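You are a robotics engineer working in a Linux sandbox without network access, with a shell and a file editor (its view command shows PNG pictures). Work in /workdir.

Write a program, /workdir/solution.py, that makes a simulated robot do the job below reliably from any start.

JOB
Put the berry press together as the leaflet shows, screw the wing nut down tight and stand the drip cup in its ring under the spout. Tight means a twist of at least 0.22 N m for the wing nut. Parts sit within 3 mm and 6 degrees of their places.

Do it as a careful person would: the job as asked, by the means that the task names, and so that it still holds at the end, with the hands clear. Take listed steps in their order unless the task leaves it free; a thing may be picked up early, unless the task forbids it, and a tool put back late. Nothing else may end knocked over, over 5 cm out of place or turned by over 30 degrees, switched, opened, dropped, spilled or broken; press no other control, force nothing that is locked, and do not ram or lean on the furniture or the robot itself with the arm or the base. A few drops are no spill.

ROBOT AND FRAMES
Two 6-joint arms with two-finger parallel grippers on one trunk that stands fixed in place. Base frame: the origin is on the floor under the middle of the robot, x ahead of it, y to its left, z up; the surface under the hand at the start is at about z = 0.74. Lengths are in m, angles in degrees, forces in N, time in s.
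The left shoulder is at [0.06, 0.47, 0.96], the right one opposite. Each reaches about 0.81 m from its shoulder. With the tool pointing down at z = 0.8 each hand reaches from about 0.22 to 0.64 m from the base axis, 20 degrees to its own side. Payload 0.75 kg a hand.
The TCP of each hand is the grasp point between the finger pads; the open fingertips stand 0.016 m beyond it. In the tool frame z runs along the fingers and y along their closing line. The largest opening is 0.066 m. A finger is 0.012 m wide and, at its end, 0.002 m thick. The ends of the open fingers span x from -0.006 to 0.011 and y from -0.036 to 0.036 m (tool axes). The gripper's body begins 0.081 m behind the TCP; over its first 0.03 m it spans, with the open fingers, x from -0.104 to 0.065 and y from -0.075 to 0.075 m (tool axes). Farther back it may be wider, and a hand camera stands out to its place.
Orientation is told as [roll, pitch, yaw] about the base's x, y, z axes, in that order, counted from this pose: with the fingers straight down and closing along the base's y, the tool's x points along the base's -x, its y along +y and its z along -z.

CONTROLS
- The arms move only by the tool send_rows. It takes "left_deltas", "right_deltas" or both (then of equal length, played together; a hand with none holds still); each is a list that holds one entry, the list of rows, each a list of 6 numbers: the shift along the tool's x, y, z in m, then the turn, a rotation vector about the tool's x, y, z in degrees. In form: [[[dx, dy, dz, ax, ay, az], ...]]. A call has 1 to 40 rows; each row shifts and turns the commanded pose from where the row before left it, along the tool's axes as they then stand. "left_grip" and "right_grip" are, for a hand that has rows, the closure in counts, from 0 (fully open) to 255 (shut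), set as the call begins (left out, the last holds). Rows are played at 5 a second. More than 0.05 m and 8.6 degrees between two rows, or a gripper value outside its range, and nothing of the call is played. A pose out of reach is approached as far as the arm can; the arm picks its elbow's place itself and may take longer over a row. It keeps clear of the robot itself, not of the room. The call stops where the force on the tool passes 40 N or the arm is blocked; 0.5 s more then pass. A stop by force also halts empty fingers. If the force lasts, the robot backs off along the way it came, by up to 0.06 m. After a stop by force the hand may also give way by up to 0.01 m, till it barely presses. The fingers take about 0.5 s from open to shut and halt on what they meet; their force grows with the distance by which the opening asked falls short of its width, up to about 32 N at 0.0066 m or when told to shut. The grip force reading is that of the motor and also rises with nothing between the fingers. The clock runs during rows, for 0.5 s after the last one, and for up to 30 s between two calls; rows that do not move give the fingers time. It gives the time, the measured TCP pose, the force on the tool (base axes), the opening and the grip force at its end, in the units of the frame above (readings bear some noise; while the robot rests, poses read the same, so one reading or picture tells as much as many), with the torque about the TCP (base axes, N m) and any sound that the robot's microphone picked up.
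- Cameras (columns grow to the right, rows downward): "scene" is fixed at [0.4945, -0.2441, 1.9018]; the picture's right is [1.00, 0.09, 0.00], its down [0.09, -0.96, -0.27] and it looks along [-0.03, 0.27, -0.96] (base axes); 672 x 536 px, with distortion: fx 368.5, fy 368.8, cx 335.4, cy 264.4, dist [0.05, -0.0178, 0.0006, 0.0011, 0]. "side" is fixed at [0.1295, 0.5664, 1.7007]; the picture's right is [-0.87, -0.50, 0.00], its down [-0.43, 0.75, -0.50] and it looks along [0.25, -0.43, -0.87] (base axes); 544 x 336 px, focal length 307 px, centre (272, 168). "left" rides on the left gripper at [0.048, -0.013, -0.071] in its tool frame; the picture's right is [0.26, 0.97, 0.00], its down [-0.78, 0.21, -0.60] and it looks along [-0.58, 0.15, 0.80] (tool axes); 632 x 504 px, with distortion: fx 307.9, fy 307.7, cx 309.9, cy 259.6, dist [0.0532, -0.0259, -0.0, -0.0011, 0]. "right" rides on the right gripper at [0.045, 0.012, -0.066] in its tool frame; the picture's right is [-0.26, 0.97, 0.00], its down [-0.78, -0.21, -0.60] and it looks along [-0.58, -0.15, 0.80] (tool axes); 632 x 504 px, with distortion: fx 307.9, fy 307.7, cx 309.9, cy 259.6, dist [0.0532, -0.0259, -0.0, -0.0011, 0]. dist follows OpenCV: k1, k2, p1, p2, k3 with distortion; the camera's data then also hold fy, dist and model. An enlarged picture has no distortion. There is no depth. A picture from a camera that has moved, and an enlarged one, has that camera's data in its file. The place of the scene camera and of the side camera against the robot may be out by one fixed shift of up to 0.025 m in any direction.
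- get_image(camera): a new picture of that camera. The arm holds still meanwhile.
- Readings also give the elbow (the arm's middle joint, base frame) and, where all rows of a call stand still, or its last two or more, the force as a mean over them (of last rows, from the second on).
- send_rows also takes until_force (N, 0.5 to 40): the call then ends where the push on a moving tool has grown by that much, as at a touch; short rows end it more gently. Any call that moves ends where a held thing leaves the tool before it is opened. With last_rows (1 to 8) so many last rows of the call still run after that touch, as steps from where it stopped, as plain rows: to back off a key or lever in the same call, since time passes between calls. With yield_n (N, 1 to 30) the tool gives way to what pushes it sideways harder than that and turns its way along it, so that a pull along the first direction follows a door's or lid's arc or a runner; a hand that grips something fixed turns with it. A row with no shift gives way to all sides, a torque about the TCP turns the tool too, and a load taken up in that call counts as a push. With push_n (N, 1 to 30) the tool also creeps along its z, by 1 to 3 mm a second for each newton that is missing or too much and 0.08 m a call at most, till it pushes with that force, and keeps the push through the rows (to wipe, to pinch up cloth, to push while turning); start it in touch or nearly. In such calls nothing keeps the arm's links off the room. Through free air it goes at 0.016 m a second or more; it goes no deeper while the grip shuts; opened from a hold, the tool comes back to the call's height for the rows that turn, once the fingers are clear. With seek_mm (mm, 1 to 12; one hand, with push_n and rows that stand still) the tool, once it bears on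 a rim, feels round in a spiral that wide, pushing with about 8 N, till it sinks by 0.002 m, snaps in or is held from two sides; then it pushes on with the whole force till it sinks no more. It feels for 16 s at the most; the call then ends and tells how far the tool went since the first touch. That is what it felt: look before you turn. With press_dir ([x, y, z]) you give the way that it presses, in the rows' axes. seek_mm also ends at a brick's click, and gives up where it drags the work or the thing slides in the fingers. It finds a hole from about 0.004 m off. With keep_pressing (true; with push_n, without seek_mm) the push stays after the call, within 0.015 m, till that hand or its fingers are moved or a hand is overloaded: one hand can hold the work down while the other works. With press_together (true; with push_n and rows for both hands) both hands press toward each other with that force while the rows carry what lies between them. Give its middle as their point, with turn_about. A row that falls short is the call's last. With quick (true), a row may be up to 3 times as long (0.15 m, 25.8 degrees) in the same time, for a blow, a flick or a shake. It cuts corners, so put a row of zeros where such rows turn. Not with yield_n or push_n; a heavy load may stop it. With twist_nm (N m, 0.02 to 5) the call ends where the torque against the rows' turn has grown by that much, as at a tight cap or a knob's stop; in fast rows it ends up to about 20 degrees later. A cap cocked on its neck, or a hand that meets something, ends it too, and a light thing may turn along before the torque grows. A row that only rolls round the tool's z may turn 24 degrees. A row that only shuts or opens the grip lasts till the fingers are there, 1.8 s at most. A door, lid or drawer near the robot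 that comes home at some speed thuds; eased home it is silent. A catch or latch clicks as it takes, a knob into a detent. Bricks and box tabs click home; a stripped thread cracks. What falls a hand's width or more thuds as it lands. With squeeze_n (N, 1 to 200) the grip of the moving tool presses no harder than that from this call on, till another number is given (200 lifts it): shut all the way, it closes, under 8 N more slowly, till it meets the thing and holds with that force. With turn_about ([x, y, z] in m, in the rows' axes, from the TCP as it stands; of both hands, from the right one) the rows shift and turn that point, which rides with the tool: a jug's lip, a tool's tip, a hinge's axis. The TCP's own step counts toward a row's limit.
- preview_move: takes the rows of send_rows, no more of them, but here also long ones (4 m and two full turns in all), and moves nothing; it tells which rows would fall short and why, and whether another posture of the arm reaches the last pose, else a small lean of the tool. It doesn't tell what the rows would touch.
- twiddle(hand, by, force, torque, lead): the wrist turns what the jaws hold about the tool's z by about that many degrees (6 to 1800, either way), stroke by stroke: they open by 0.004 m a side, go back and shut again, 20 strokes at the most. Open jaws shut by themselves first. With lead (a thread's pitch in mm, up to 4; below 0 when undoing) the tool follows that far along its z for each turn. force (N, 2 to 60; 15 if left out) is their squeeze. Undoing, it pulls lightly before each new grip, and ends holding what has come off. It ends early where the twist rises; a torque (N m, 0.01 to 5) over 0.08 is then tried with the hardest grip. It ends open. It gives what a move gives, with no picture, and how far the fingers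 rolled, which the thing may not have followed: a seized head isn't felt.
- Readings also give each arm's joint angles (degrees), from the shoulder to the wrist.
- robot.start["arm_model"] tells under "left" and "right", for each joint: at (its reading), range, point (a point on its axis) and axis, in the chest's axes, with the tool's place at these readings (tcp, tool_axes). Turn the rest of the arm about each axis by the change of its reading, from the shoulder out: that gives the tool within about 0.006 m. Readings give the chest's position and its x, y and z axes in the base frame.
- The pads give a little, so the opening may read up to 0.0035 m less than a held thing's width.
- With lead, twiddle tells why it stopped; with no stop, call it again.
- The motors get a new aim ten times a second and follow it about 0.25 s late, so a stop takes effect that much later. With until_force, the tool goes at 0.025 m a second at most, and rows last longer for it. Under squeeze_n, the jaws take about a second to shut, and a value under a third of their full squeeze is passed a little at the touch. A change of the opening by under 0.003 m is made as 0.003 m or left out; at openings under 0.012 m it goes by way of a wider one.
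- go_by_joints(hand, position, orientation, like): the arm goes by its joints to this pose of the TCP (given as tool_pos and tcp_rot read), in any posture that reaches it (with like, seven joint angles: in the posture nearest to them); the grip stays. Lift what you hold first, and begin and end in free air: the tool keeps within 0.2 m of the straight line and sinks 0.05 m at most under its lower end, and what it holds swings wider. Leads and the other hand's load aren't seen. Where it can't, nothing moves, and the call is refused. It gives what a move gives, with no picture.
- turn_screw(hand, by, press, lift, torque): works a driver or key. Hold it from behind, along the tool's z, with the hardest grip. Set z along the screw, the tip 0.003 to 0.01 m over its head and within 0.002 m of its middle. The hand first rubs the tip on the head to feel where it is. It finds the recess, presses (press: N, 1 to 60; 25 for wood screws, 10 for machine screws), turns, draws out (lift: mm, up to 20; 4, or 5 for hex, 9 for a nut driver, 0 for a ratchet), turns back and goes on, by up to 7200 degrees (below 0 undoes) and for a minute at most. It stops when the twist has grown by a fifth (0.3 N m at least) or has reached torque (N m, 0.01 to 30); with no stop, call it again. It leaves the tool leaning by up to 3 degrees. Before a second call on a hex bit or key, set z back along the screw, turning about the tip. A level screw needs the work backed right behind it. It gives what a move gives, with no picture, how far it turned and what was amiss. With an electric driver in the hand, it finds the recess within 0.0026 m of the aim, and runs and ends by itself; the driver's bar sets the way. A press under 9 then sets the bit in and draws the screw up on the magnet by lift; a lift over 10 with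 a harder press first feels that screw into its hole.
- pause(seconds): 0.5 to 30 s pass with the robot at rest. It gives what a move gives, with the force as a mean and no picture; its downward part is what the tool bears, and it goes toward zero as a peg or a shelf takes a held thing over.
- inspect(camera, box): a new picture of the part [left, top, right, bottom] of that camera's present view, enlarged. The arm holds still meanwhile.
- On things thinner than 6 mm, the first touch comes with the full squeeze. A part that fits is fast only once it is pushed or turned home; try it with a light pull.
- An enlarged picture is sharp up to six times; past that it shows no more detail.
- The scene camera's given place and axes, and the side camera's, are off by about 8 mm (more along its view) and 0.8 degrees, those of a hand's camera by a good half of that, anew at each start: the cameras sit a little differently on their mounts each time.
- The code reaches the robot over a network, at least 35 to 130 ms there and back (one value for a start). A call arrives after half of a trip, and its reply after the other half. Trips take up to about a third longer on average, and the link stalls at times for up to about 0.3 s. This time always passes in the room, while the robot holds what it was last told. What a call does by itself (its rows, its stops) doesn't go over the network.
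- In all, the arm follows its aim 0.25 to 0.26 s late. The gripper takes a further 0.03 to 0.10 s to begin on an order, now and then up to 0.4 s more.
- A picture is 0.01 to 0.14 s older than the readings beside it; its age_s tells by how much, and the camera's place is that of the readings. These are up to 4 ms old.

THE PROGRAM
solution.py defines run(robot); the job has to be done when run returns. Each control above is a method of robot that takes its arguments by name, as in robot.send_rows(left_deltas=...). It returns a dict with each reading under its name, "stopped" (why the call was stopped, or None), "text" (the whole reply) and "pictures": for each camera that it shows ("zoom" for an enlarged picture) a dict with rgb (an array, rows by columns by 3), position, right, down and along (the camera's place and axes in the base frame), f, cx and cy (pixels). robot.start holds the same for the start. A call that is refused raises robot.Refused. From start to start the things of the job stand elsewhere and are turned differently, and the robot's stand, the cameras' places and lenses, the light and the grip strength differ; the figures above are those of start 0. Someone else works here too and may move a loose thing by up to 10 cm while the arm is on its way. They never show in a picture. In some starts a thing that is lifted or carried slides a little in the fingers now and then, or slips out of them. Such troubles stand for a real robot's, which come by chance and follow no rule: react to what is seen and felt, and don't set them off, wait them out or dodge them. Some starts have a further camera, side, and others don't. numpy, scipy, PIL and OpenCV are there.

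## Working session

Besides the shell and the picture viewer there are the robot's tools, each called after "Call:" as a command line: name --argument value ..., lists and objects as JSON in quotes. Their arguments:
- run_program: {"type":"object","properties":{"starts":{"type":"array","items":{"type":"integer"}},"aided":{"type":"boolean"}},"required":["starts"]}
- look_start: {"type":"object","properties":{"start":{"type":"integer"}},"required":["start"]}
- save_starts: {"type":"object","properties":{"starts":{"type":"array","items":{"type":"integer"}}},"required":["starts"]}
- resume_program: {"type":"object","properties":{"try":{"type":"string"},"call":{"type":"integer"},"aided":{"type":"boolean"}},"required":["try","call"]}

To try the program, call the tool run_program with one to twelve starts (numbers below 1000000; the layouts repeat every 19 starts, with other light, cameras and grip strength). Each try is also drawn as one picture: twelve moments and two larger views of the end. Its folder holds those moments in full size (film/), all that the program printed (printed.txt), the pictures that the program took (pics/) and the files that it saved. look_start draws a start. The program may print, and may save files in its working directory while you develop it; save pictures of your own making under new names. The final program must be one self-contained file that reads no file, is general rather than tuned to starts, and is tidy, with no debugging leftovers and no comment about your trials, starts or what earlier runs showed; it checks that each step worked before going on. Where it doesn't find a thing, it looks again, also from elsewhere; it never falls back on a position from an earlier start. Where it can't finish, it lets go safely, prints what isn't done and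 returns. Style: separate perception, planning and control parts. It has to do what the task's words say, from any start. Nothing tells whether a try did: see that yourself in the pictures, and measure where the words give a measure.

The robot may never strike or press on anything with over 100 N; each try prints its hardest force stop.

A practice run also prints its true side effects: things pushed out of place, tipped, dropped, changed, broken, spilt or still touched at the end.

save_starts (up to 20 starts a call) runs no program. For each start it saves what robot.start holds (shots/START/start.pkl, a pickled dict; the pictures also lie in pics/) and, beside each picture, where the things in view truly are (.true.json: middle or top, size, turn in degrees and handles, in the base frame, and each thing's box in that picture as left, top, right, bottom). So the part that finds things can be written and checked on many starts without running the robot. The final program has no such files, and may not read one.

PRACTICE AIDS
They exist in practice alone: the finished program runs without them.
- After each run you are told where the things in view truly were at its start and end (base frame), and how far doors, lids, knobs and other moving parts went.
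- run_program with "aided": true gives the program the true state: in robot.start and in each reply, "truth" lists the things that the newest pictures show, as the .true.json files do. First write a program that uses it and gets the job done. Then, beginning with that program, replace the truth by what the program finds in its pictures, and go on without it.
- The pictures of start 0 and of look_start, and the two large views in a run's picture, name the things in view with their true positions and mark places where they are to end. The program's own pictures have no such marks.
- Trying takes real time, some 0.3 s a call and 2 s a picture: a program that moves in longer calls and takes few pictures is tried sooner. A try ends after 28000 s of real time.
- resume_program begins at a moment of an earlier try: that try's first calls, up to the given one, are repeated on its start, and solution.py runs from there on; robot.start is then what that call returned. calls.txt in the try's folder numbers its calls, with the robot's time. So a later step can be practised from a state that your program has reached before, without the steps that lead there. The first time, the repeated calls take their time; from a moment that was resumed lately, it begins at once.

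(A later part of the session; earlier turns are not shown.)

View /tmp/v.jpg

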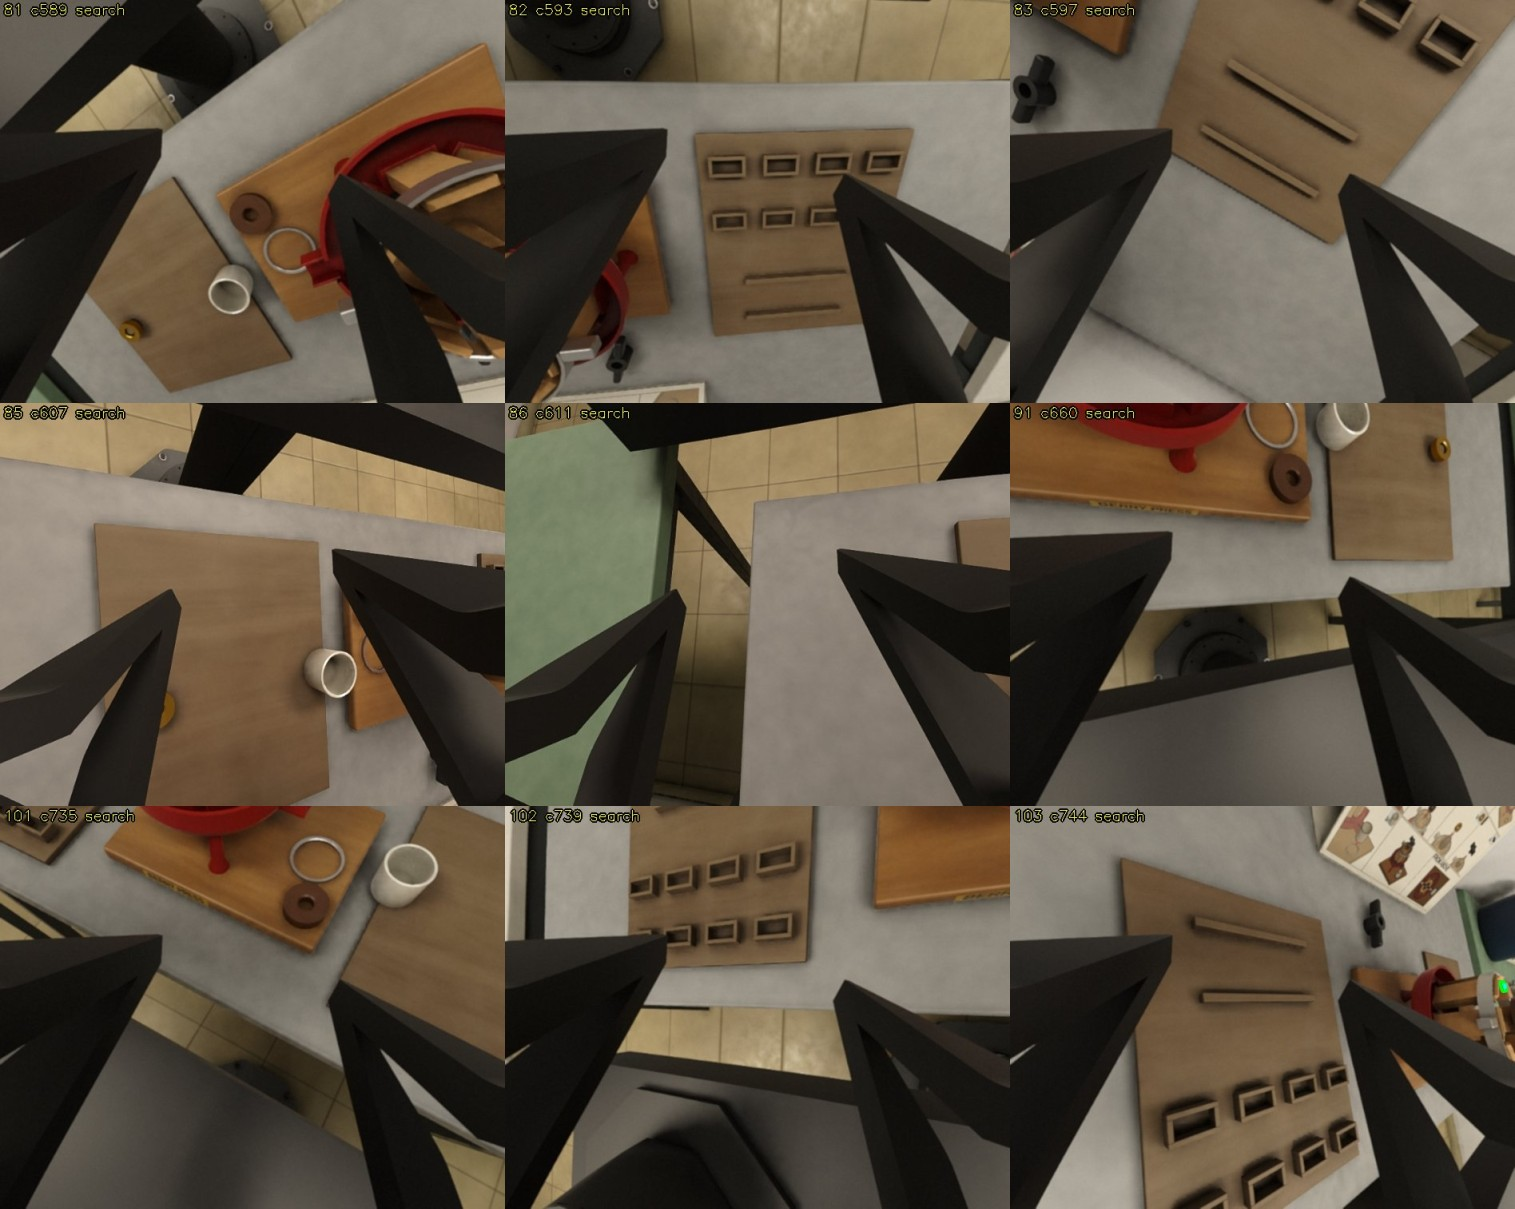

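```bash
cd /workdir; cat src/20_models.py; sed -n 1,140p src/30_vision.py
```

```text
# ======================================================================================
# Models of the press, its parts and the gripper (sizes in mm, as the cameras see them)
# ======================================================================================

# The press frame lies on the table under the spindle, with x toward the spout.
POCKET_RADIUS, POCKET_TOP, DISH_FLOOR = 55 * MM, 88.3 * MM, 74 * MM
SPINDLE_TOP, RING_X, RING_FLOOR = 206.4 * MM, 132.8 * MM, 19.5 * MM
THREAD_START, STACK_TOP, PITCH = 198 * MM, 186 * MM, 2 * MM  # the way of the nut
SHOULDER = 60 * MM  # the height on a stave at which the hoop rests


def press_shape():
    red = [tube(85.5, 89.6, 79.3, 93)] + [box((88, 111.3), ys, (72.1, 85.8)) for ys in ((11.2, 13.8), (-13.8, -11.2))]
    for k in range(8):
        red += [box(xs, ys, (73, 88.3), k * math.pi / 4)
                for xs, ys in (((44.65, 47.75), (-19.3, 19.3)), ((62.25, 65.35), (-19.3, 19.3)),
                               ((47.75, 62.25), (16.2, 19.3)), ((47.75, 62.25), (-19.3, -16.2)))]
    steel = [tube(0, 7.9, 119, 204), tube(0, 6.5, 202, 206.4), tube(28.1, 31.6, 17.8, 22.8, 132.8)]
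    hidden = [tube(0, 85.5, 70, 74), tube(0, 8, 74, 120), box((80, 111), (-11, 11), (71, 73))]

    def keep(p):
        at_spout = (p[:, 0] > 80) & (p[:, 0] < 91) & (np.abs(p[:, 1]) < 16)
        return ~at_spout & (np.abs(p[:, 2] - 119) > 1) & (np.abs(p[:, 2] - 204) > 0.1)

    return Shape({"red": red, "steel": steel, "wood": [box((-104.1, 178.8), (-104, 104), (0, 17.8))], None: hidden},
                 4 * MM, keep)


PRESS = press_shape()
PRESS_BULK = Shape({None: [box((-104, 179), (-104, 104), (0, 18)), tube(0, 66, 18, 70), tube(0, 89, 68, 74),
                           tube(85, 90, 70, 93), tube(44.5, 68, 70, 88), box((85, 112), (-14, 14), (70, 86)),
                           tube(0, 8, 70, 206), tube(28, 31.6, 18, 23, 132.8)]})
RACK = Shape({"tray": [box((-127.5, 127.5), (-160.7, 160.7), (0, 8))]
              + [box((-75.3, 75.3), (y - 4, y + 4), (8, 18)) for y in (43.7, 113.5)]
              + [box((x - 20.6, x + 20.6), (y - 11.8, y + 11.8), (8, 20))
                 for x in (-93.4, -31.1, 31.1, 93.4) for y in (-55.7, -125.9)]}, 6 * MM)
TRAY = Shape({"tray": [box((-124.7, 124.7), (-160.9, 160.9), (0, 8))], None: [tube(0, 13, 8, 16, 87, 5)]}, 6 * MM)
LEAFLET = Shape({"paper": [Block(np.array([(x, y + back, z) for x in (-210, 210) for y, z in ((0, 1), (150, 261))
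                                           for back in (0, 4)]) * MM)],
                 None: [box((-210, 210), (4, 190), (0, 3))]}, 8 * MM, lambda p: p[:, 2] < 130)


def stave_shape():
    def block(*levels):
        return Block(np.array([(x * a, y * b, z) for a, b, z in levels for x in (-1, 1) for y in (-1, 1)]) * MM)
    return Shape({"wood": [block((6, 15, 0), (7, 16, 1.1), (7, 16, 60)),
                           block((3.05, 16, 59), (3.05, 16, 75), (1.05, 14, 78))]}, 2 * MM)


def barred(colour, ring, xs, half_width, zs):
    """A ring with two opposite bars along x."""
    bars = [box(np.multiply(xs, side), (-half_width, half_width), zs) for side in (-1, 1)]
    return Shape({colour: [ring] + bars}, 2.5 * MM)


def circle(radius, z, count=12):
    angles = np.linspace(0, 2 * math.pi, count, endpoint=False)
    return np.c_[radius * np.cos(angles), radius * np.sin(angles), np.full(count, z)]


class Kind:
    """A sort of part. Its frame lies in the middle of its foot, with z up as it is built in.

    pinches lists where the finger pads may take it: (point in mm, closing direction in
    degrees or None for any, width in mm, extra cost). bore is the radius in mm of the hole at its
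    top, by which it can be dragged. fold is its symmetry about z, 0 if round. leans are the ways
    in which it may lie.
    """

    def __init__(self, name, count, fold, shape, pinches, bore=0.0, leans=()):
        self.name, self.count, self.fold, self.shape, self.pinches = name, count, fold, shape, pinches
        self.turns = np.array([upright((0, 0, 0), yaw * DEG) for yaw in range(0, 360, 180 if fold else 15)])
        self.postures = [[turn(Z * yaw * DEG) for yaw in (range(0, 180, 12) if fold else [0])]]
        self.postures += [[turn(Z * yaw * DEG) @ turn(lean * DEG) for yaw in range(0, 360, 12)] for lean in leans]
        self.height = shape.corners[:, 2].max()
        self.hooks = circle((bore - 5) * MM, self.height, 12 if bore else 0)
        self.radius = np.hypot(*shape.corners[:, :2].T).max()
        self.colour = shape.colours[0]
        self.points = np.vstack([shape.corners] + [solid.edges(9 * MM)[:, :3] for solid in shape.solids])


SIEVE = Kind("sieve disc", 1, 0, Shape({"steel": [tube(0, 42, 2.9, 3), tube(8.4, 13, 2.95, 22)]}, 2.5 * MM),
             [((0, 0, 15), None, 26, 0)], 8.4)
STAVE = Kind("stave", 8, 2, stave_shape(),
             [((0, 0, 52), 0, 14, 0), ((0, 0, 36), 0, 14, 0.3), ((0, 0, 72), 0, 6, 0.6), ((0, 0, 12), 0, 14, 1.5),
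              ((0, 0, 50), 90, 32, 1.0), ((0, 0, 32), 90, 32, 1.3), ((0, 0, 12), 90, 32, 1.8), ((0, 0, 68), 90, 32, 2.0)],
             leans=(90 * Y, 70 * Y, 50 * Y, 90 * X, 68 * X))
HOOP = Kind("hoop", 1, 2, barred("steel", tube(60.8, 64.5, 0, 13.6), (63, 87.7), 5.8, (1, 12.8)),
            [((x, 0, 8), 90, 12, 0) for x in (77, -77)]
            + [(turn(Z * yaw * DEG) @ (62.6, 0, 8), yaw, 3.7, 2.0) for yaw in (45, 90, 135, 225, 270, 315)])
LUGS = Shape({"steel": HOOP.shape.solids[1:]}, 2.5 * MM, lambda p: np.abs(p[:, 0]) > 66)
PLATE = Kind("press plate", 1, 0, Shape({"wood": [tube(0, 44, 0, 14), tube(8.5, 17, 13, 60)]}, 2.5 * MM),
             [((0, 0, 50), None, 34, 0)], 8.5)
SPACER = Kind("spacer block", 2, 0, Shape({"brown": [tube(9, 25, 0, 11)]}, 2 * MM), [((0, 0, 8.5), None, 50, 0)], 9)
WASHER = Kind("thrust washer", 1, 0, Shape({"brass": [tube(8.8, 18, 0, 8)]}, 2 * MM), [((0, 0, 7), None, 36, 0)], 8.8)
NUT = Kind("wing nut", 1, 2, barred("black", tube(8.4, 16, 0, 24), (14, 45), 5.1, (7.7, 22.5)),
           [((0, 0, 15), 90 + askew, 32, (askew / 50) ** 2) for askew in (0, 15, -15, 30, -30, 42, -42)]
           + [((x, 0, 15), 90, 10.2, 1.0) for x in (33, -33)], 8.4)
CUP = Kind("drip cup", 1, 0, Shape({"pale": [tube(23.8, 27, 1.8, 33.5), tube(0, 25, 0, 3)]}, 2.5 * MM),
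           [((0, 0, 24), None, 54, 0), ((25.4, 0, 29), 0, 3.2, 5.0)])
KINDS = (SIEVE, STAVE, HOOP, PLATE, SPACER, WASHER, NUT, CUP)

# The gripper, in the tool frame. PAD is the middle of the patch that holds a part.
PAD, FINGERTIP = np.array([3.5, 0, 9]) * MM, np.array([3.6, 0, 16]) * MM
FULL_OPENING, FOREARM_RADIUS = 66 * MM, 38 * MM
BULGES = np.array([(53, 0, -82), (-104, 0, -116), (0, 66, -88), (0, -66, -88)]) * MM


def finger_blocks(opening, side):
    """The wedge at the end of a finger and the thick part behind it."""
    def block(*levels):
        return Block(np.array([(x, side * (opening / MM / 2 + y), z) for xs, ys, z in levels
                               for x in xs for y in ys]) * MM)
    knee = ((-19.9, 18.9), (5.1, 24.5), -36)
    return block(((-1.2, 8.5), (0, 1.7), 16), knee), block(knee, ((-27, 29), (6, 26.5), -44), ((-27, 29), (7, 26.5), -74))


@functools.lru_cache(maxsize=64)
def fingers(opening_mm):
    """Both fingers at an opening, for finding them in a picture and for what they hide."""
    wedges, stems = zip(*(finger_blocks(opening_mm * MM, side) for side in (-1, 1)))
    return Shape({"black": list(wedges), None: list(stems)}, 1.5 * MM, lambda p: p[:, 2] > -22)


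@functools.lru_cache(maxsize=256)
def hand_balls(opening_mm):
    """Balls that stand for the whole hand in clearance checks: middles and radii."""
    def lattice(xs, ys, zs, radius):
        return [(*point, radius) for point in itertools.product(xs, ys, zs)]

    balls = []
    for z in (16, 12, 7, 1, -6, -14, -23, -33, -44, -56, -68):
        x0, x1, y0, y1 = (np.interp(-z, (-16, 36, 46, 74), values) for values in
                          ((-1.2, -19.9, -27, -27), (8.5, 18.9, 28, 28), (0, 5.1, 6, 7), (1.7, 24.5, 26, 26)))
        radius = (16 - z) * 0.05
        ys = np.linspace(y0 + radius / 2, y1 - radius / 2, 2 if z > -10 else 3) + opening_mm / 2
        balls += lattice(np.linspace(x0 + radius / 2, x1 - radius / 2, 3 if z > -10 else 5), [*ys, *-ys], [z], radius)
    balls += lattice((-11, 11), np.linspace(-66, 66, 10), (-88,), 18)
    balls += lattice((-22, 22), (-12, 12), (-100, -122), 20)
    balls += lattice((34, 53), (-12, 12), (-82,), 17)
    balls += lattice((-58, -78, -98), (-12, 12), (-122,), 26)
    balls += lattice((0,), (0,), (-150, -175, -200), 42)
    balls = np.array(balls) * MM
    return balls[:, :3], balls[:, 3]
# ======================================================================================
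# Perception: pictures and model fitting
# ======================================================================================

# Colour classes after white balance: ranges of log(R/G), log(G/B) and of the brightness
# relative to the table top. The first two are corrected for the paling of bright colours.
# A second set of ranges is for a face that mirrors the light.
COLOURS = {
    "red": [((0.50, 3.0), (-0.6, 0.7), (0.02, 1.4))],
    "wood": [((0.215, 0.50), (0.325, 0.85), (0.18, 2.2))],
    "tray": [((0.12, 0.26), (0.16, 0.35), (0.25, 1.2))],
    "brown": [((0.235, 0.65), (0.04, 0.37), (0.08, 1.0)), ((0.135, 0.35), (0.04, 0.175), (0.55, 1.5))],
    "brass": [((-0.20, 0.70), (0.80, 4.0), (0.12, 2.0)), ((-0.05, 0.22), (0.50, 4.0), (0.7, 2.5))],
    "pale": [((-0.10, 0.11), (-0.10, 0.20), (0.40, 3.0))],
    "paper": [((-0.10, 0.11), (-0.06, 0.20), (1.15, 3.0))],
    "steel": [((-0.12, 0.30), (-0.12, 0.30), (0.20, 3.0))],
    "black": [((-0.11, 0.13), (-0.11, 0.15), (0.0, 0.52))],
}
ORIENTATIONS = 8


def white_point(rgb):
    """Colour of the grey table top in a picture."""
    pixels = rgb[::3, ::3].reshape(-1, 3).astype(float) + 1
    tint, level = np.diff(np.log(pixels), axis=1), pixels.mean(1)
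    middle, lit = np.zeros(2), level > 0.42 * np.percentile(level, 97)
    for width in (0.2, 0.12, 0.07, 0.05):
        grey = lit & (np.abs(tint - middle).max(1) < width)
        if grey.sum() < 50:
            return np.full(3, np.percentile(level, 75))
        middle = np.median(tint[grey], axis=0)
    colour = np.exp(np.r_[0, np.cumsum(middle)])
    return colour / colour.mean() * np.percentile(level[grey], 40)


def exposed_white(rgb, tint):
    """The table's colour in a picture of a camera whose tint is known but whose exposure varies."""
    pixels = rgb[::3, ::3].reshape(-1, 3) / (tint / tint.mean()) + 1
    level = pixels.mean(1)
    grey = (np.abs(np.diff(np.log(pixels), axis=1)).max(1) < 0.06) & (level > 0.9 * level.mean())
    white = np.percentile(level[grey], 40) if grey.mean() > 0.03 else 1.55 * level.mean()
    return tint / tint.mean() * white


def colour_match(rgb, name, least=0.0):
    """How well white-balanced colours fit a class, from least to 1."""
    log, level = np.log(rgb + 0.03), (rgb[..., 0] + rgb[..., 1] + rgb[..., 2]) / 3
    gain = 0.7 + 0.55 * level
    values, best = (gain * (log[..., 0] - log[..., 1]), gain * (log[..., 1] - log[..., 2]), level), least
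    for ranges in COLOURS[name]:
        match = 1.0
        for value, (low, high), soft in zip(values, ranges, (0.05, 0.07, 0.08)):
            match = match * np.clip(np.minimum(value - low, high - value) / soft + 0.5, 0, 1)
        best = np.maximum(best, match)
    return best


class View:
    """One picture with its camera. T takes the camera's axes to the base frame."""

    def __init__(self, picture, white, T=None, blur=0.7):
        self.raw = picture["rgb"]
        self.height, self.width = self.raw.shape[:2]
        self.rgb = cv2.GaussianBlur(self.raw.astype(np.float32) / np.float32(white), (0, 0), blur)
        self.focal = np.array([picture["f"], picture.get("fy", picture["f"])], float)
        self.centre = np.array([picture["cx"], picture["cy"]], float) - 0.5
        self.dist = np.array(picture.get("dist", np.zeros(5)), float)
        self.T = camera_frame(picture) if T is None else T
        self.usable = np.ones((self.height, self.width), bool)
        self.leniency, self._maps = 0.0, {}

    def lenient(self):
        """The same view, in which any colour passes for half of a match, so that shapes count for more."""
        other = copy.copy(self)
        other.leniency, other._maps = 0.55, {}
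        return other

    @property
    def eye(self):
        return self.T[:3, 3]

    def depth(self, points):
        return (points - self.eye) @ self.T[:3, 2]

    def project(self, points):
        local = (np.asarray(points) - self.eye) @ self.T[:3, :3]
        depth = np.maximum(local[..., 2], 1e-4)
        x, y = local[..., 0] / depth, local[..., 1] / depth
        k1, k2, p1, p2, k3 = self.dist
        r2 = np.minimum(x * x + y * y, 2.2)
        gain = 1 + r2 * (k1 + r2 * (k2 + r2 * k3))
        bent = np.stack([x * gain + 2 * p1 * x * y + p2 * (r2 + 2 * x * x),
                         y * gain + 2 * p2 * x * y + p1 * (r2 + 2 * y * y)], -1)
        return bent * self.focal + self.centre

    def rays(self, pixels):
        flat = (np.reshape(pixels, (-1, 1, 2)) - self.centre) / self.focal
        flat = cv2.undistortPoints(flat, np.eye(3), self.dist)[:, 0]
        return unit(np.c_[flat, np.ones(len(flat))] @ self.T[:3, :3].T)

    def at_height(self, pixels, z):
        rays = self.rays(pixels)
        return self.eye + rays * ((z - self.eye[2]) / np.minimum(rays[:, 2], -1e-3))[:, None]

    def scale(self, point):
        """Pixels per metre at a point."""
        return self.focal[0] / max(self.depth(point), 0.01)

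    def shows(self, pixels, margin=2):
        u, v = np.rint(np.clip(np.moveaxis(pixels, -1, 0), -1e5, 1e5)).astype(int)
        inside = (u >= margin) & (v >= margin) & (u < self.width - margin) & (v < self.height - margin)
        return inside & self.usable[np.clip(v, 0, self.height - 1), np.clip(u, 0, self.width - 1)]

    def sample(self, image, pixels):
        return cv2.remap(image, np.float32(pixels), None, cv2.INTER_LINEAR, borderMode=cv2.BORDER_REPLICATE)

    def window(self, point, half, resolution):
        """A small square view that looks straight at a point, and its pixels' places in this one."""
        R = turn_between(self.T[:3, 2], point - self.eye) @ self.T[:3, :3]
        size, focal = 2 * half + 1, resolution * np.linalg.norm(point - self.eye)
        line = (np.arange(2 * size) - size + 0.5) / (2 * focal)
        points = self.eye + np.dstack([*np.meshgrid(line, line), np.ones((2 * size, 2 * size))]) @ R.T
        pixels = np.float32(self.project(points))
        rgb, pixels = (cv2.resize(image, (size, size), interpolation=cv2.INTER_AREA)
                       for image in (self.sample(self.rgb, pixels), pixels))
        window = View(dict(rgb=rgb, f=focal, cx=size / 2, cy=size / 2), 1, frame(self.eye, R), blur=0.4)
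        window.usable, window.leniency = self.shows(pixels), self.leniency
        return window, pixels

    def outline(self, shape, T):
        """Mask of the pixels that the hulls of a shape's solids cover."""
        mask = np.zeros((self.height, self.width), np.uint8)
        for solid in shape.solids:
            corners = apply(T, solid.corners)
            if self.depth(corners).min() > 0.01:
                cv2.fillConvexPoly(mask, cv2.convexHull(np.int32(self.project(corners).round())), 1)
        return mask > 0

    def colour_map(self, name):
        if name not in self._maps:
```

```bash
cd /workdir; sed -n 140,380p src/30_vision.py; ls dev; cat dev/det.py | head -40
```

```text
        if name not in self._maps:
            self._maps[name] = colour_match(self.rgb, name, self.leniency).astype(np.float32)
        return self._maps[name]

    def edge_maps(self):
        """For each edge direction, how near each pixel is to such an edge (0 to 1)."""
        if "edges" not in self._maps:
            level = self.rgb.mean(2) + 0.08
            mix = np.float32([[1 / 3, 1 / 3, 1 / 3], [1, -1, 0], [0, 1, -1]])
            channels = self.rgb @ mix.T
            gx, gy = (cv2.Sobel(channels, cv2.CV_32F, i, 1 - i) / (4 * level[..., None]) for i in (1, 0))
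            xx, xy, yy = (gx * gx).sum(2), (gx * gy).sum(2), (gy * gy).sum(2)
            size = np.sqrt(np.hypot(xx - yy, 2 * xy))
            strength = np.clip((size - 0.03) / (size + 0.05), 0, 1) * self.usable
            direction = np.arctan2(2 * xy, xx - yy)
            self._maps["edges"] = np.stack([
                cv2.GaussianBlur(strength * np.maximum(np.cos(direction - k * 2 * math.pi / ORIENTATIONS), 0) ** 2,
                                 (0, 0), 1.0) for k in range(ORIENTATIONS)]).astype(np.float32)
        return self._maps["edges"]


def camera_frame(picture):
    axes = np.array([picture["right"], picture["down"], picture["along"]], float).T
    return frame(picture["position"], Rotation.from_matrix(axes).as_matrix())


class Contour:
    """The edge points of a shape that a view can see, with their normals in the picture.

    A normal points off the shape at an outline and toward the darker face at a crease.
    A face that is seen at a glancing angle shines and loses its colour.
    """

    def __init__(self, view, shape, T, others=(), most=400):
        eye = apply(inverse(T), view.eye)
        rows = shape.edges(eye)
        to_eye = unit(eye - rows[:, :3])
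        facing = np.c_[(rows[:, 6:9] * to_eye).sum(1), (rows[:, 9:12] * to_eye).sum(1)]
        light = np.c_[rows[:, 6:9] @ T[2, :3], rows[:, 9:12] @ T[2, :3]]
        crease = facing.min(1) > 0
        faint = (np.abs(light[:, 0] - light[:, 1]) < 0.45) | (facing.min(1) < 0.06)
        keep = (facing.max(1) > 0) & ~(crease & faint)
        lengths = keep * np.linalg.norm(np.cross(rows[:, 3:6], to_eye), axis=1)
        keep &= np.diff(np.floor(np.cumsum(np.minimum(1.25 * lengths, 1))), prepend=0) > 0
        self.possible = max(keep.sum(), 1)
        world = apply(T, rows[:, :3])
        keep &= (view.depth(world) > 0.01) & view.shows(view.project(world), 4)
        index = np.flatnonzero(keep)
        lifted = apply(T, rows[index, :3] + 0.35 * MM * (rows[index, 6:9] + rows[index, 9:12] + to_eye[index]))
        for solid, place in ((shape, T), *others):
            back = inverse(place)
            clear = ~solid.blocks_view(apply(back, lifted), apply(back, view.eye))
            index, lifted = index[clear], lifted[clear]
        self.seen = len(index)
        if len(index) > most:
            index = index[np.linspace(0, len(index) - 1, most).astype(int)]
        rows, facing, light, self.crease = rows[index], facing[index], light[index], crease[index]
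        first = np.where(self.crease, light[:, 0] > light[:, 1], facing[:, 0] > facing[:, 1])
        own = np.where(first[:, None], rows[:, 6:9], rows[:, 9:12])
        other = np.where(first[:, None], rows[:, 9:12], rows[:, 6:9])
        self.on_top = np.where(first, light[:, 0], light[:, 1]) > 0.8
        self.glancing = facing.max(1) < 0.2
        self.colours = [(name, rows[:, 12] == k) for k, name in enumerate(shape.colours)]
        self.local, self.points = rows[:, :3], apply(T, rows[:, :3])
        self.pixels = view.project(self.points)
        tangent = unit(view.project(apply(T, self.local + 1e-4 * rows[:, 3:6])) - self.pixels)
        self.normals = np.c_[-tangent[:, 1], tangent[:, 0]]
        off_face = other + own * np.where(self.crease, -(own * other).sum(1), 1)[:, None]
        outward = view.project(apply(T, self.local + 1e-4 * off_face)) - self.pixels
        self.normals *= np.where((outward * self.normals).sum(1) < 0, -1, 1)[:, None]

    def __len__(self):
        return len(self.points)

    def jacobian(self, view, origin):
        """Motion of each point along its normal, in pixels, per step of the shape."""
        rate = np.stack([((view.project(self.points + 1e-5 * axis) - self.pixels) * self.normals).sum(1)
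                         for axis in np.eye(3)], 1) / 1e-5
        return np.c_[rate, np.cross(self.points - origin, rate)]

    def candidates(self, view, reach):
        """Offsets and weights of the picture's edges along each normal."""
        steps = np.arange(-reach - 4, reach + 5)
        line = self.pixels[:, None] + steps[:, None] * self.normals[:, None]
        across = 1.3 * np.c_[-self.normals[:, 1], self.normals[:, 0]][:, None]
        rgb = sum(view.sample(view.rgb, line + side * across) for side in (-1, 0, 1)) / 3
        change, mean = rgb[:, 2:] - rgb[:, :-2], (rgb[:, 2:] + rgb[:, :-2]) / 2 + 0.06
        level = mean.mean(2)
        darker = -change.mean(2) / level
        tint = np.linalg.norm(change + darker[..., None] * mean, axis=2) / level
        size = np.hypot(darker, 2.5 * tint) * level
        before, here, after = size[:, 1:-3], size[:, 2:-2], size[:, 3:-1]
        contrast = here / level[:, 2:-2]
        match = np.zeros(rgb.shape[:2])
        for name, chosen in self.colours:
            match[chosen] = colour_match(rgb[chosen], name, view.leniency)
        inner, outer = np.maximum(match[:, :-6], match[:, 1:-5]), np.maximum(match[:, 5:-1], match[:, 6:])
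        inner[self.glancing] = np.maximum(inner[self.glancing], 0.8)
        wrong_way = np.where(darker[:, 2:-2] < 0, outer, 0) * np.where(self.crease | self.on_top, 0.85, 0.2)[:, None]
        weight = np.clip((contrast - 0.02) / (contrast + 0.05), 0, 1) * (0.15 + 0.85 * inner) * (1 - wrong_way)
        weight *= np.where(self.crease[:, None], 0.3 + 0.7 * outer, 1 - 0.3 * outer)
        weight *= (here > before) & (here >= after) & view.shows(line[:, 3:-3])
        offset = steps[3:-3] + 0.5 * (after - before) / np.maximum(2 * here - before - after, 1e-6)
        best = np.argsort(-weight, axis=1)[:, :3 + reach // 4]
        return np.take_along_axis(offset, best, 1), np.take_along_axis(weight, best, 1)


class Fit:
    """Result of fitting a shape to a picture."""

    def __init__(self, T, cov, quality=0.0, seen=0.0, support=0.0):
        self.T, self.cov, self.quality, self.seen, self.support = T, cov, quality, seen, support
        self.merit = quality * min(1.0, 0.4 + 0.8 * seen)

    def sigma(self):
        return np.sqrt(np.diag(self.cov))


def best_of(fits, default=None):
    return max(fits, key=lambda fit: fit.merit, default=default)


def emphasis(J, information):
    """Weights of the contour points that let a short edge, which alone pins down some motion, count like a long one."""
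    leverage = ((J @ np.linalg.inv(J.T @ J * (50 / len(J)) + information)) * J).sum(1)
    return 0.4 / len(J) + 0.6 * leverage / leverage.sum()


def best_step(J, offsets, weights, cov, mean, reach):
    """Random search for the step that puts the most contour points on edges."""
    random = np.random.default_rng(0)
    grid = np.arange(-reach - 1, reach + 2)
    information, middle, width = np.linalg.inv(cov), mean, cov
    best, shares = np.zeros(6), emphasis(J, information)
    for blur in (0.3 * reach, 0.2 * reach, 0.13 * reach, 0.08 * reach):
        table = (weights[..., None] * np.exp(-0.5 * ((grid - offsets[..., None]) / max(blur, 1.0)) ** 2)).max(1)
        table[:, [0, -1]] = 0
        steps = np.vstack([best, middle + random.standard_normal((500, 6)) @ np.linalg.cholesky(width).T])
        cells = np.clip(np.rint(steps @ J.T) + reach + 1, 0, len(grid) - 1).astype(int)
        away = steps - mean
        score = table[np.arange(len(J)), cells] @ shares - 0.003 * ((away @ information) * away).sum(1)
        elite = steps[np.argsort(-score)[:30]]
        best, middle, width = elite[0], elite[:10].mean(0), np.cov(elite.T) + 0.01 * cov
    return best


def refine(view, shape, T, cov, others=(), start=None, reach=None):
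    """Fits a shape's edges to the picture, given a prior pose T and its covariance."""
    prior, information = T, np.linalg.inv(cov)
    T = T if start is None else start
    fit = Fit(T, cov)
    for stage, widths in enumerate(((2.5, 1.8), (1.8, 1.3, 1.0), (1.0, 0.8, 0.8))):
        contour = Contour(view, shape, T, others, 200 if stage == 0 else 400)
        if len(contour) < 12:
            return Fit(prior, cov)
        J, mean = contour.jacobian(view, T[:3, 3]), step_between(T, prior)
        doubt = np.percentile(np.sqrt(((J @ cov) * J).sum(1)), 80)
        span = int(np.clip(2.5 * doubt if reach is None else reach, 4, 30)) if stage == 0 else 4
        offsets, weights = contour.candidates(view, span)
        step = np.zeros(6)
        if span > 4:
            narrowed = cov * min(1.0, (span / (2.5 * doubt)) ** 2)
            step = best_step(J, offsets, weights, narrowed, mean if start is None else step, span)
        trust = min(1.0, 50 / len(contour)) / 0.5 ** 2
        for width in widths:
            support = weights * np.exp(-0.5 * ((offsets - (J @ step)[:, None]) / width) ** 2)
            target = np.take_along_axis(offsets, support.argmax(1)[:, None], 1)[:, 0]
            weighted = J.T * (support.max(1) * trust)
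            total = weighted @ J + information
            step = np.linalg.solve(total, weighted @ target + information @ mean)
        T = moved(T, step)
        errors, strengths = np.abs(offsets - (J @ step)[:, None]), np.minimum(weights / 0.4, 1)
        fit = Fit(T, np.linalg.inv(total), (strengths * (errors < 1.2)).max(1).mean(), contour.seen / contour.possible,
                  (strengths / (1 + (errors / 1.5) ** 3)).max(1) @ emphasis(J, information))
    return fit


def thorough_fit(view, shape, T, cov, others=(), start=None, reach=None, hops=12):
    """Refines a pose, then hops along the directions that the picture pins down least, in case a better fit lies there.

    A poor fit gets a second opinion that goes less by colour, as light may gleam on a part.
    """
    random, information = np.random.default_rng(0), np.linalg.inv(cov)

    def rated(fit, trust=1.0):
        away = step_between(T, fit.T)
        fit.quality *= trust
        fit.merit = trust * fit.support * min(1.0, 0.4 + 0.8 * fit.seen) - 0.003 * min(away @ information @ away, 30)
        return fit

    best = rated(refine(view, shape, T, cov, others, start, reach))
    for hop in range(hops):
        loose = np.linalg.inv(0.5 * information + np.linalg.inv(best.cov) / (100, 400, 1600)[hop % 3])
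        step = np.linalg.cholesky(loose) @ random.standard_normal(6) * (hop < hops - 1)
        best = best_of([best, rated(refine(view, shape, T, cov, others, moved(best.T, step), 7))])
    if best.quality < 0.55:
        best = best_of([best, rated(refine(view.lenient(), shape, T, cov, others, best.T, 7), 0.8)])
    return best


def slide_search(view, shape, poses, radius, others=(), worth=None, resolution=550):
    """Slides the contour of each pose over the picture; returns (score, pose) pairs, best first.

    The poses lie close together and slide level. worth weighs the picture's pixels.
    """
    middle = np.mean([apply(T, shape.middle) for T in poses], axis=0)
    reach, half = int(radius * resolution) + 1, int((radius + 1.3 * shape.radius) * resolution) + 8
    window, source = view.window(middle, half, resolution)
    weight = 1.0 if worth is None else view.sample(worth, source)
    size = (2 * reach + 1,) * 2
    edges, colours = (sliding_window_view(maps, size, axis=(1, 2)) for maps in (
        window.edge_maps(), np.stack([window.colour_map(name) * weight for name in shape.colours])))
    remoteness = 0.03 * (np.square(np.indices(size) - reach)).sum(0) / reach ** 2
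    results = []
    for T in poses:
        contour = Contour(window, shape, T, others, 64)
        if len(contour) < 12:
            continue

        def at(offset):
            corner = np.rint(contour.pixels + offset * contour.normals).astype(int) - reach
            return np.clip(corner, 0, window.width - size[0]).T[::-1]

        bins = np.rint(np.arctan2(*contour.normals.T[::-1]) * ORIENTATIONS / math.pi).astype(int) % ORIENTATIONS
        kinds = np.argmax([chosen for _, chosen in contour.colours], axis=0)
        inside, outside = colours[(kinds, *at(-1.3))], colours[(kinds, *at(2.2))]
        outside[~contour.crease] = 1 - outside[~contour.crease]
        edge = edges[(bins, *at(0))]
        score = (0.2 * edge + inside * (0.8 * edge + 0.25 * outside)).mean(0)
        score *= min(1.0, 0.5 + 0.7 * contour.seen / contour.possible)
        row, column = np.unravel_index(np.argmax(score - remoteness), size)
        point = apply(T, shape.middle)
        place = window.at_height(window.project(point) + [column - reach, row - reach], point[2])[0]
        results.append((score[row, column], shifted(T, place - point)))
    return sorted(results, key=lambda pair: -pair[0])
__pycache__
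a.png
armfit.py
armfit0.py
armfit2.py
armobs.pkl
b.png
baseD.pkl
baseD2.pkl
basefit.py
build.py
bundle.py
colors.py
cols.pkl
core.py
dbg.py
det.py
det0.png
det1.png
det10.png
det11.png
det12.png
det13.png
det14.png
det15.png
det16.png
det17.png
det18.png
det2.png
det3.png
det4.png
det5.png
det6.png
det7.png
det8.png
det9.png
dimfit.py
dry.py
e_ahead.py
e_cal.py
e_crank.py
e_creep.py
e_cup.py
e_droop.py
e_full.py
e_ins.py
e_margin.py
e_mosaic.py
e_nut.py
e_parts.py
e_stack.py
e_step.py
e_tight.py
e_zoom.py
e_zoom2.py
ed.py
exp.py
ff.py
fingerfit.py
fits.pkl
grid.py
hv.py
kin.py
lag.py
lag2.py
lg.sh
lib0.py
m.py
m0.png
m1.png
m2.png
m3.png
m4.png
mont.py
mos.py
mos0.pkl
mos1.pkl
mos10.pkl
mos11.pkl
mos12.pkl
mos13.pkl
mos14.pkl
mos15.pkl
mos16.pkl
mos17.pkl
mos18.pkl
mos2.pkl
mos3.pkl
mos4.pkl
mos5.pkl
mos6.pkl
mos7.pkl
mos8.pkl
mos9.pkl
pa.sh
partfit.py
pc.py
plan.py
reach.py
rect.py
remos.py
sfit.py
sn.py
stat.py
stavefit.py
t.py
t2.py
t3.py
t4.py
top.py
tt.py
viz.py
why.py
world0.pkl
world1.pkl
world10.pkl
world11.pkl
world12.pkl
world13.pkl
world14.pkl
world15.pkl
world16.pkl
world17.pkl
world18.pkl
world2.pkl
world3.pkl
world4.pkl
world5.pkl
world6.pkl
world7.pkl
world8.pkl
world9.pkl
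worlds.py
z2.py
z3.py
z4.py
import sys,time; sys.path.insert(0,'dev')
from core import *; from viz import *
NAME={k.name:k for k in KINDS}; NAME['basket stave']=STAVE; NAME['steel hoop']=HOOP
def survey(p):
    v=View(p,white_point(p['rgb'][250:750,400:1700]))
    cal=find_press(v); v.T=cal.scene; w=World(cal)
    find_fixtures(v,w); detect_all(v,w)
    return v,w
def report(s,w,truth):
    pairs=[]
    for t in truth:
        c=[q for q in w.parts if q.kind is NAME[t['name']]]
        q=min(c,key=lambda q:np.linalg.norm(q.middle-t['centre'])) if c else None
        pairs.append((t,q))
    d=np.array([q.middle-t['centre'] for t,q in pairs if q]); P=np.array([t['centre'] for t,q in pairs if q]); ok=np.linalg.norm(d-np.median(d,0),axis=1)<.02
    A=np.c_[np.ones(len(P)),P[:,:2]]; C=np.linalg.lstsq(A[ok],d[ok],rcond=None)[0]; C[:,2]=0
    out=[]
    for t,q in pairs:
        if q is None: out.append(f"MISSING {t['name']}"); continue
        e=(q.middle-t['centre']-np.r_[1,t['centre'][:2]]@C)*1000; tilt=angle_between(q.T[:3,2],Z)/DEG
        ye=wrap(heading(q.T)/DEG-t['yaw'],180) if q.kind.fold and t['tilt']<25 else 0
        if np.linalg.norm(e)>4 or abs(tilt-t['tilt'])>6 or abs(ye)>7 or q.merit<.55: out.append(f"{t['name']}@{t['centre'][:2]} e{np.round(e)} tilt {tilt:.0f}/{t['tilt']} yaw {ye:.0f} m{q.merit:.2f}")
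    print(s,len(w.fixtures),len(w.parts),'|'.join(out),flush=True)
if __name__=='__main__':
    for s in eval(sys.argv[1]):
        p,truth,wide=pickle.load(open(f'dev/mos{s}.pkl','rb')); t=time.time()
        v,w=survey(p); print(round(time.time()-t),end='s '); report(s,w,truth)
        im=draw(v,[(i.shape,i.T,(0,255,0)) for i in w.fixtures+w.parts],k=1)
        cv2.imwrite(f'dev/det{s}.png',im[100:900,100:2000])
```

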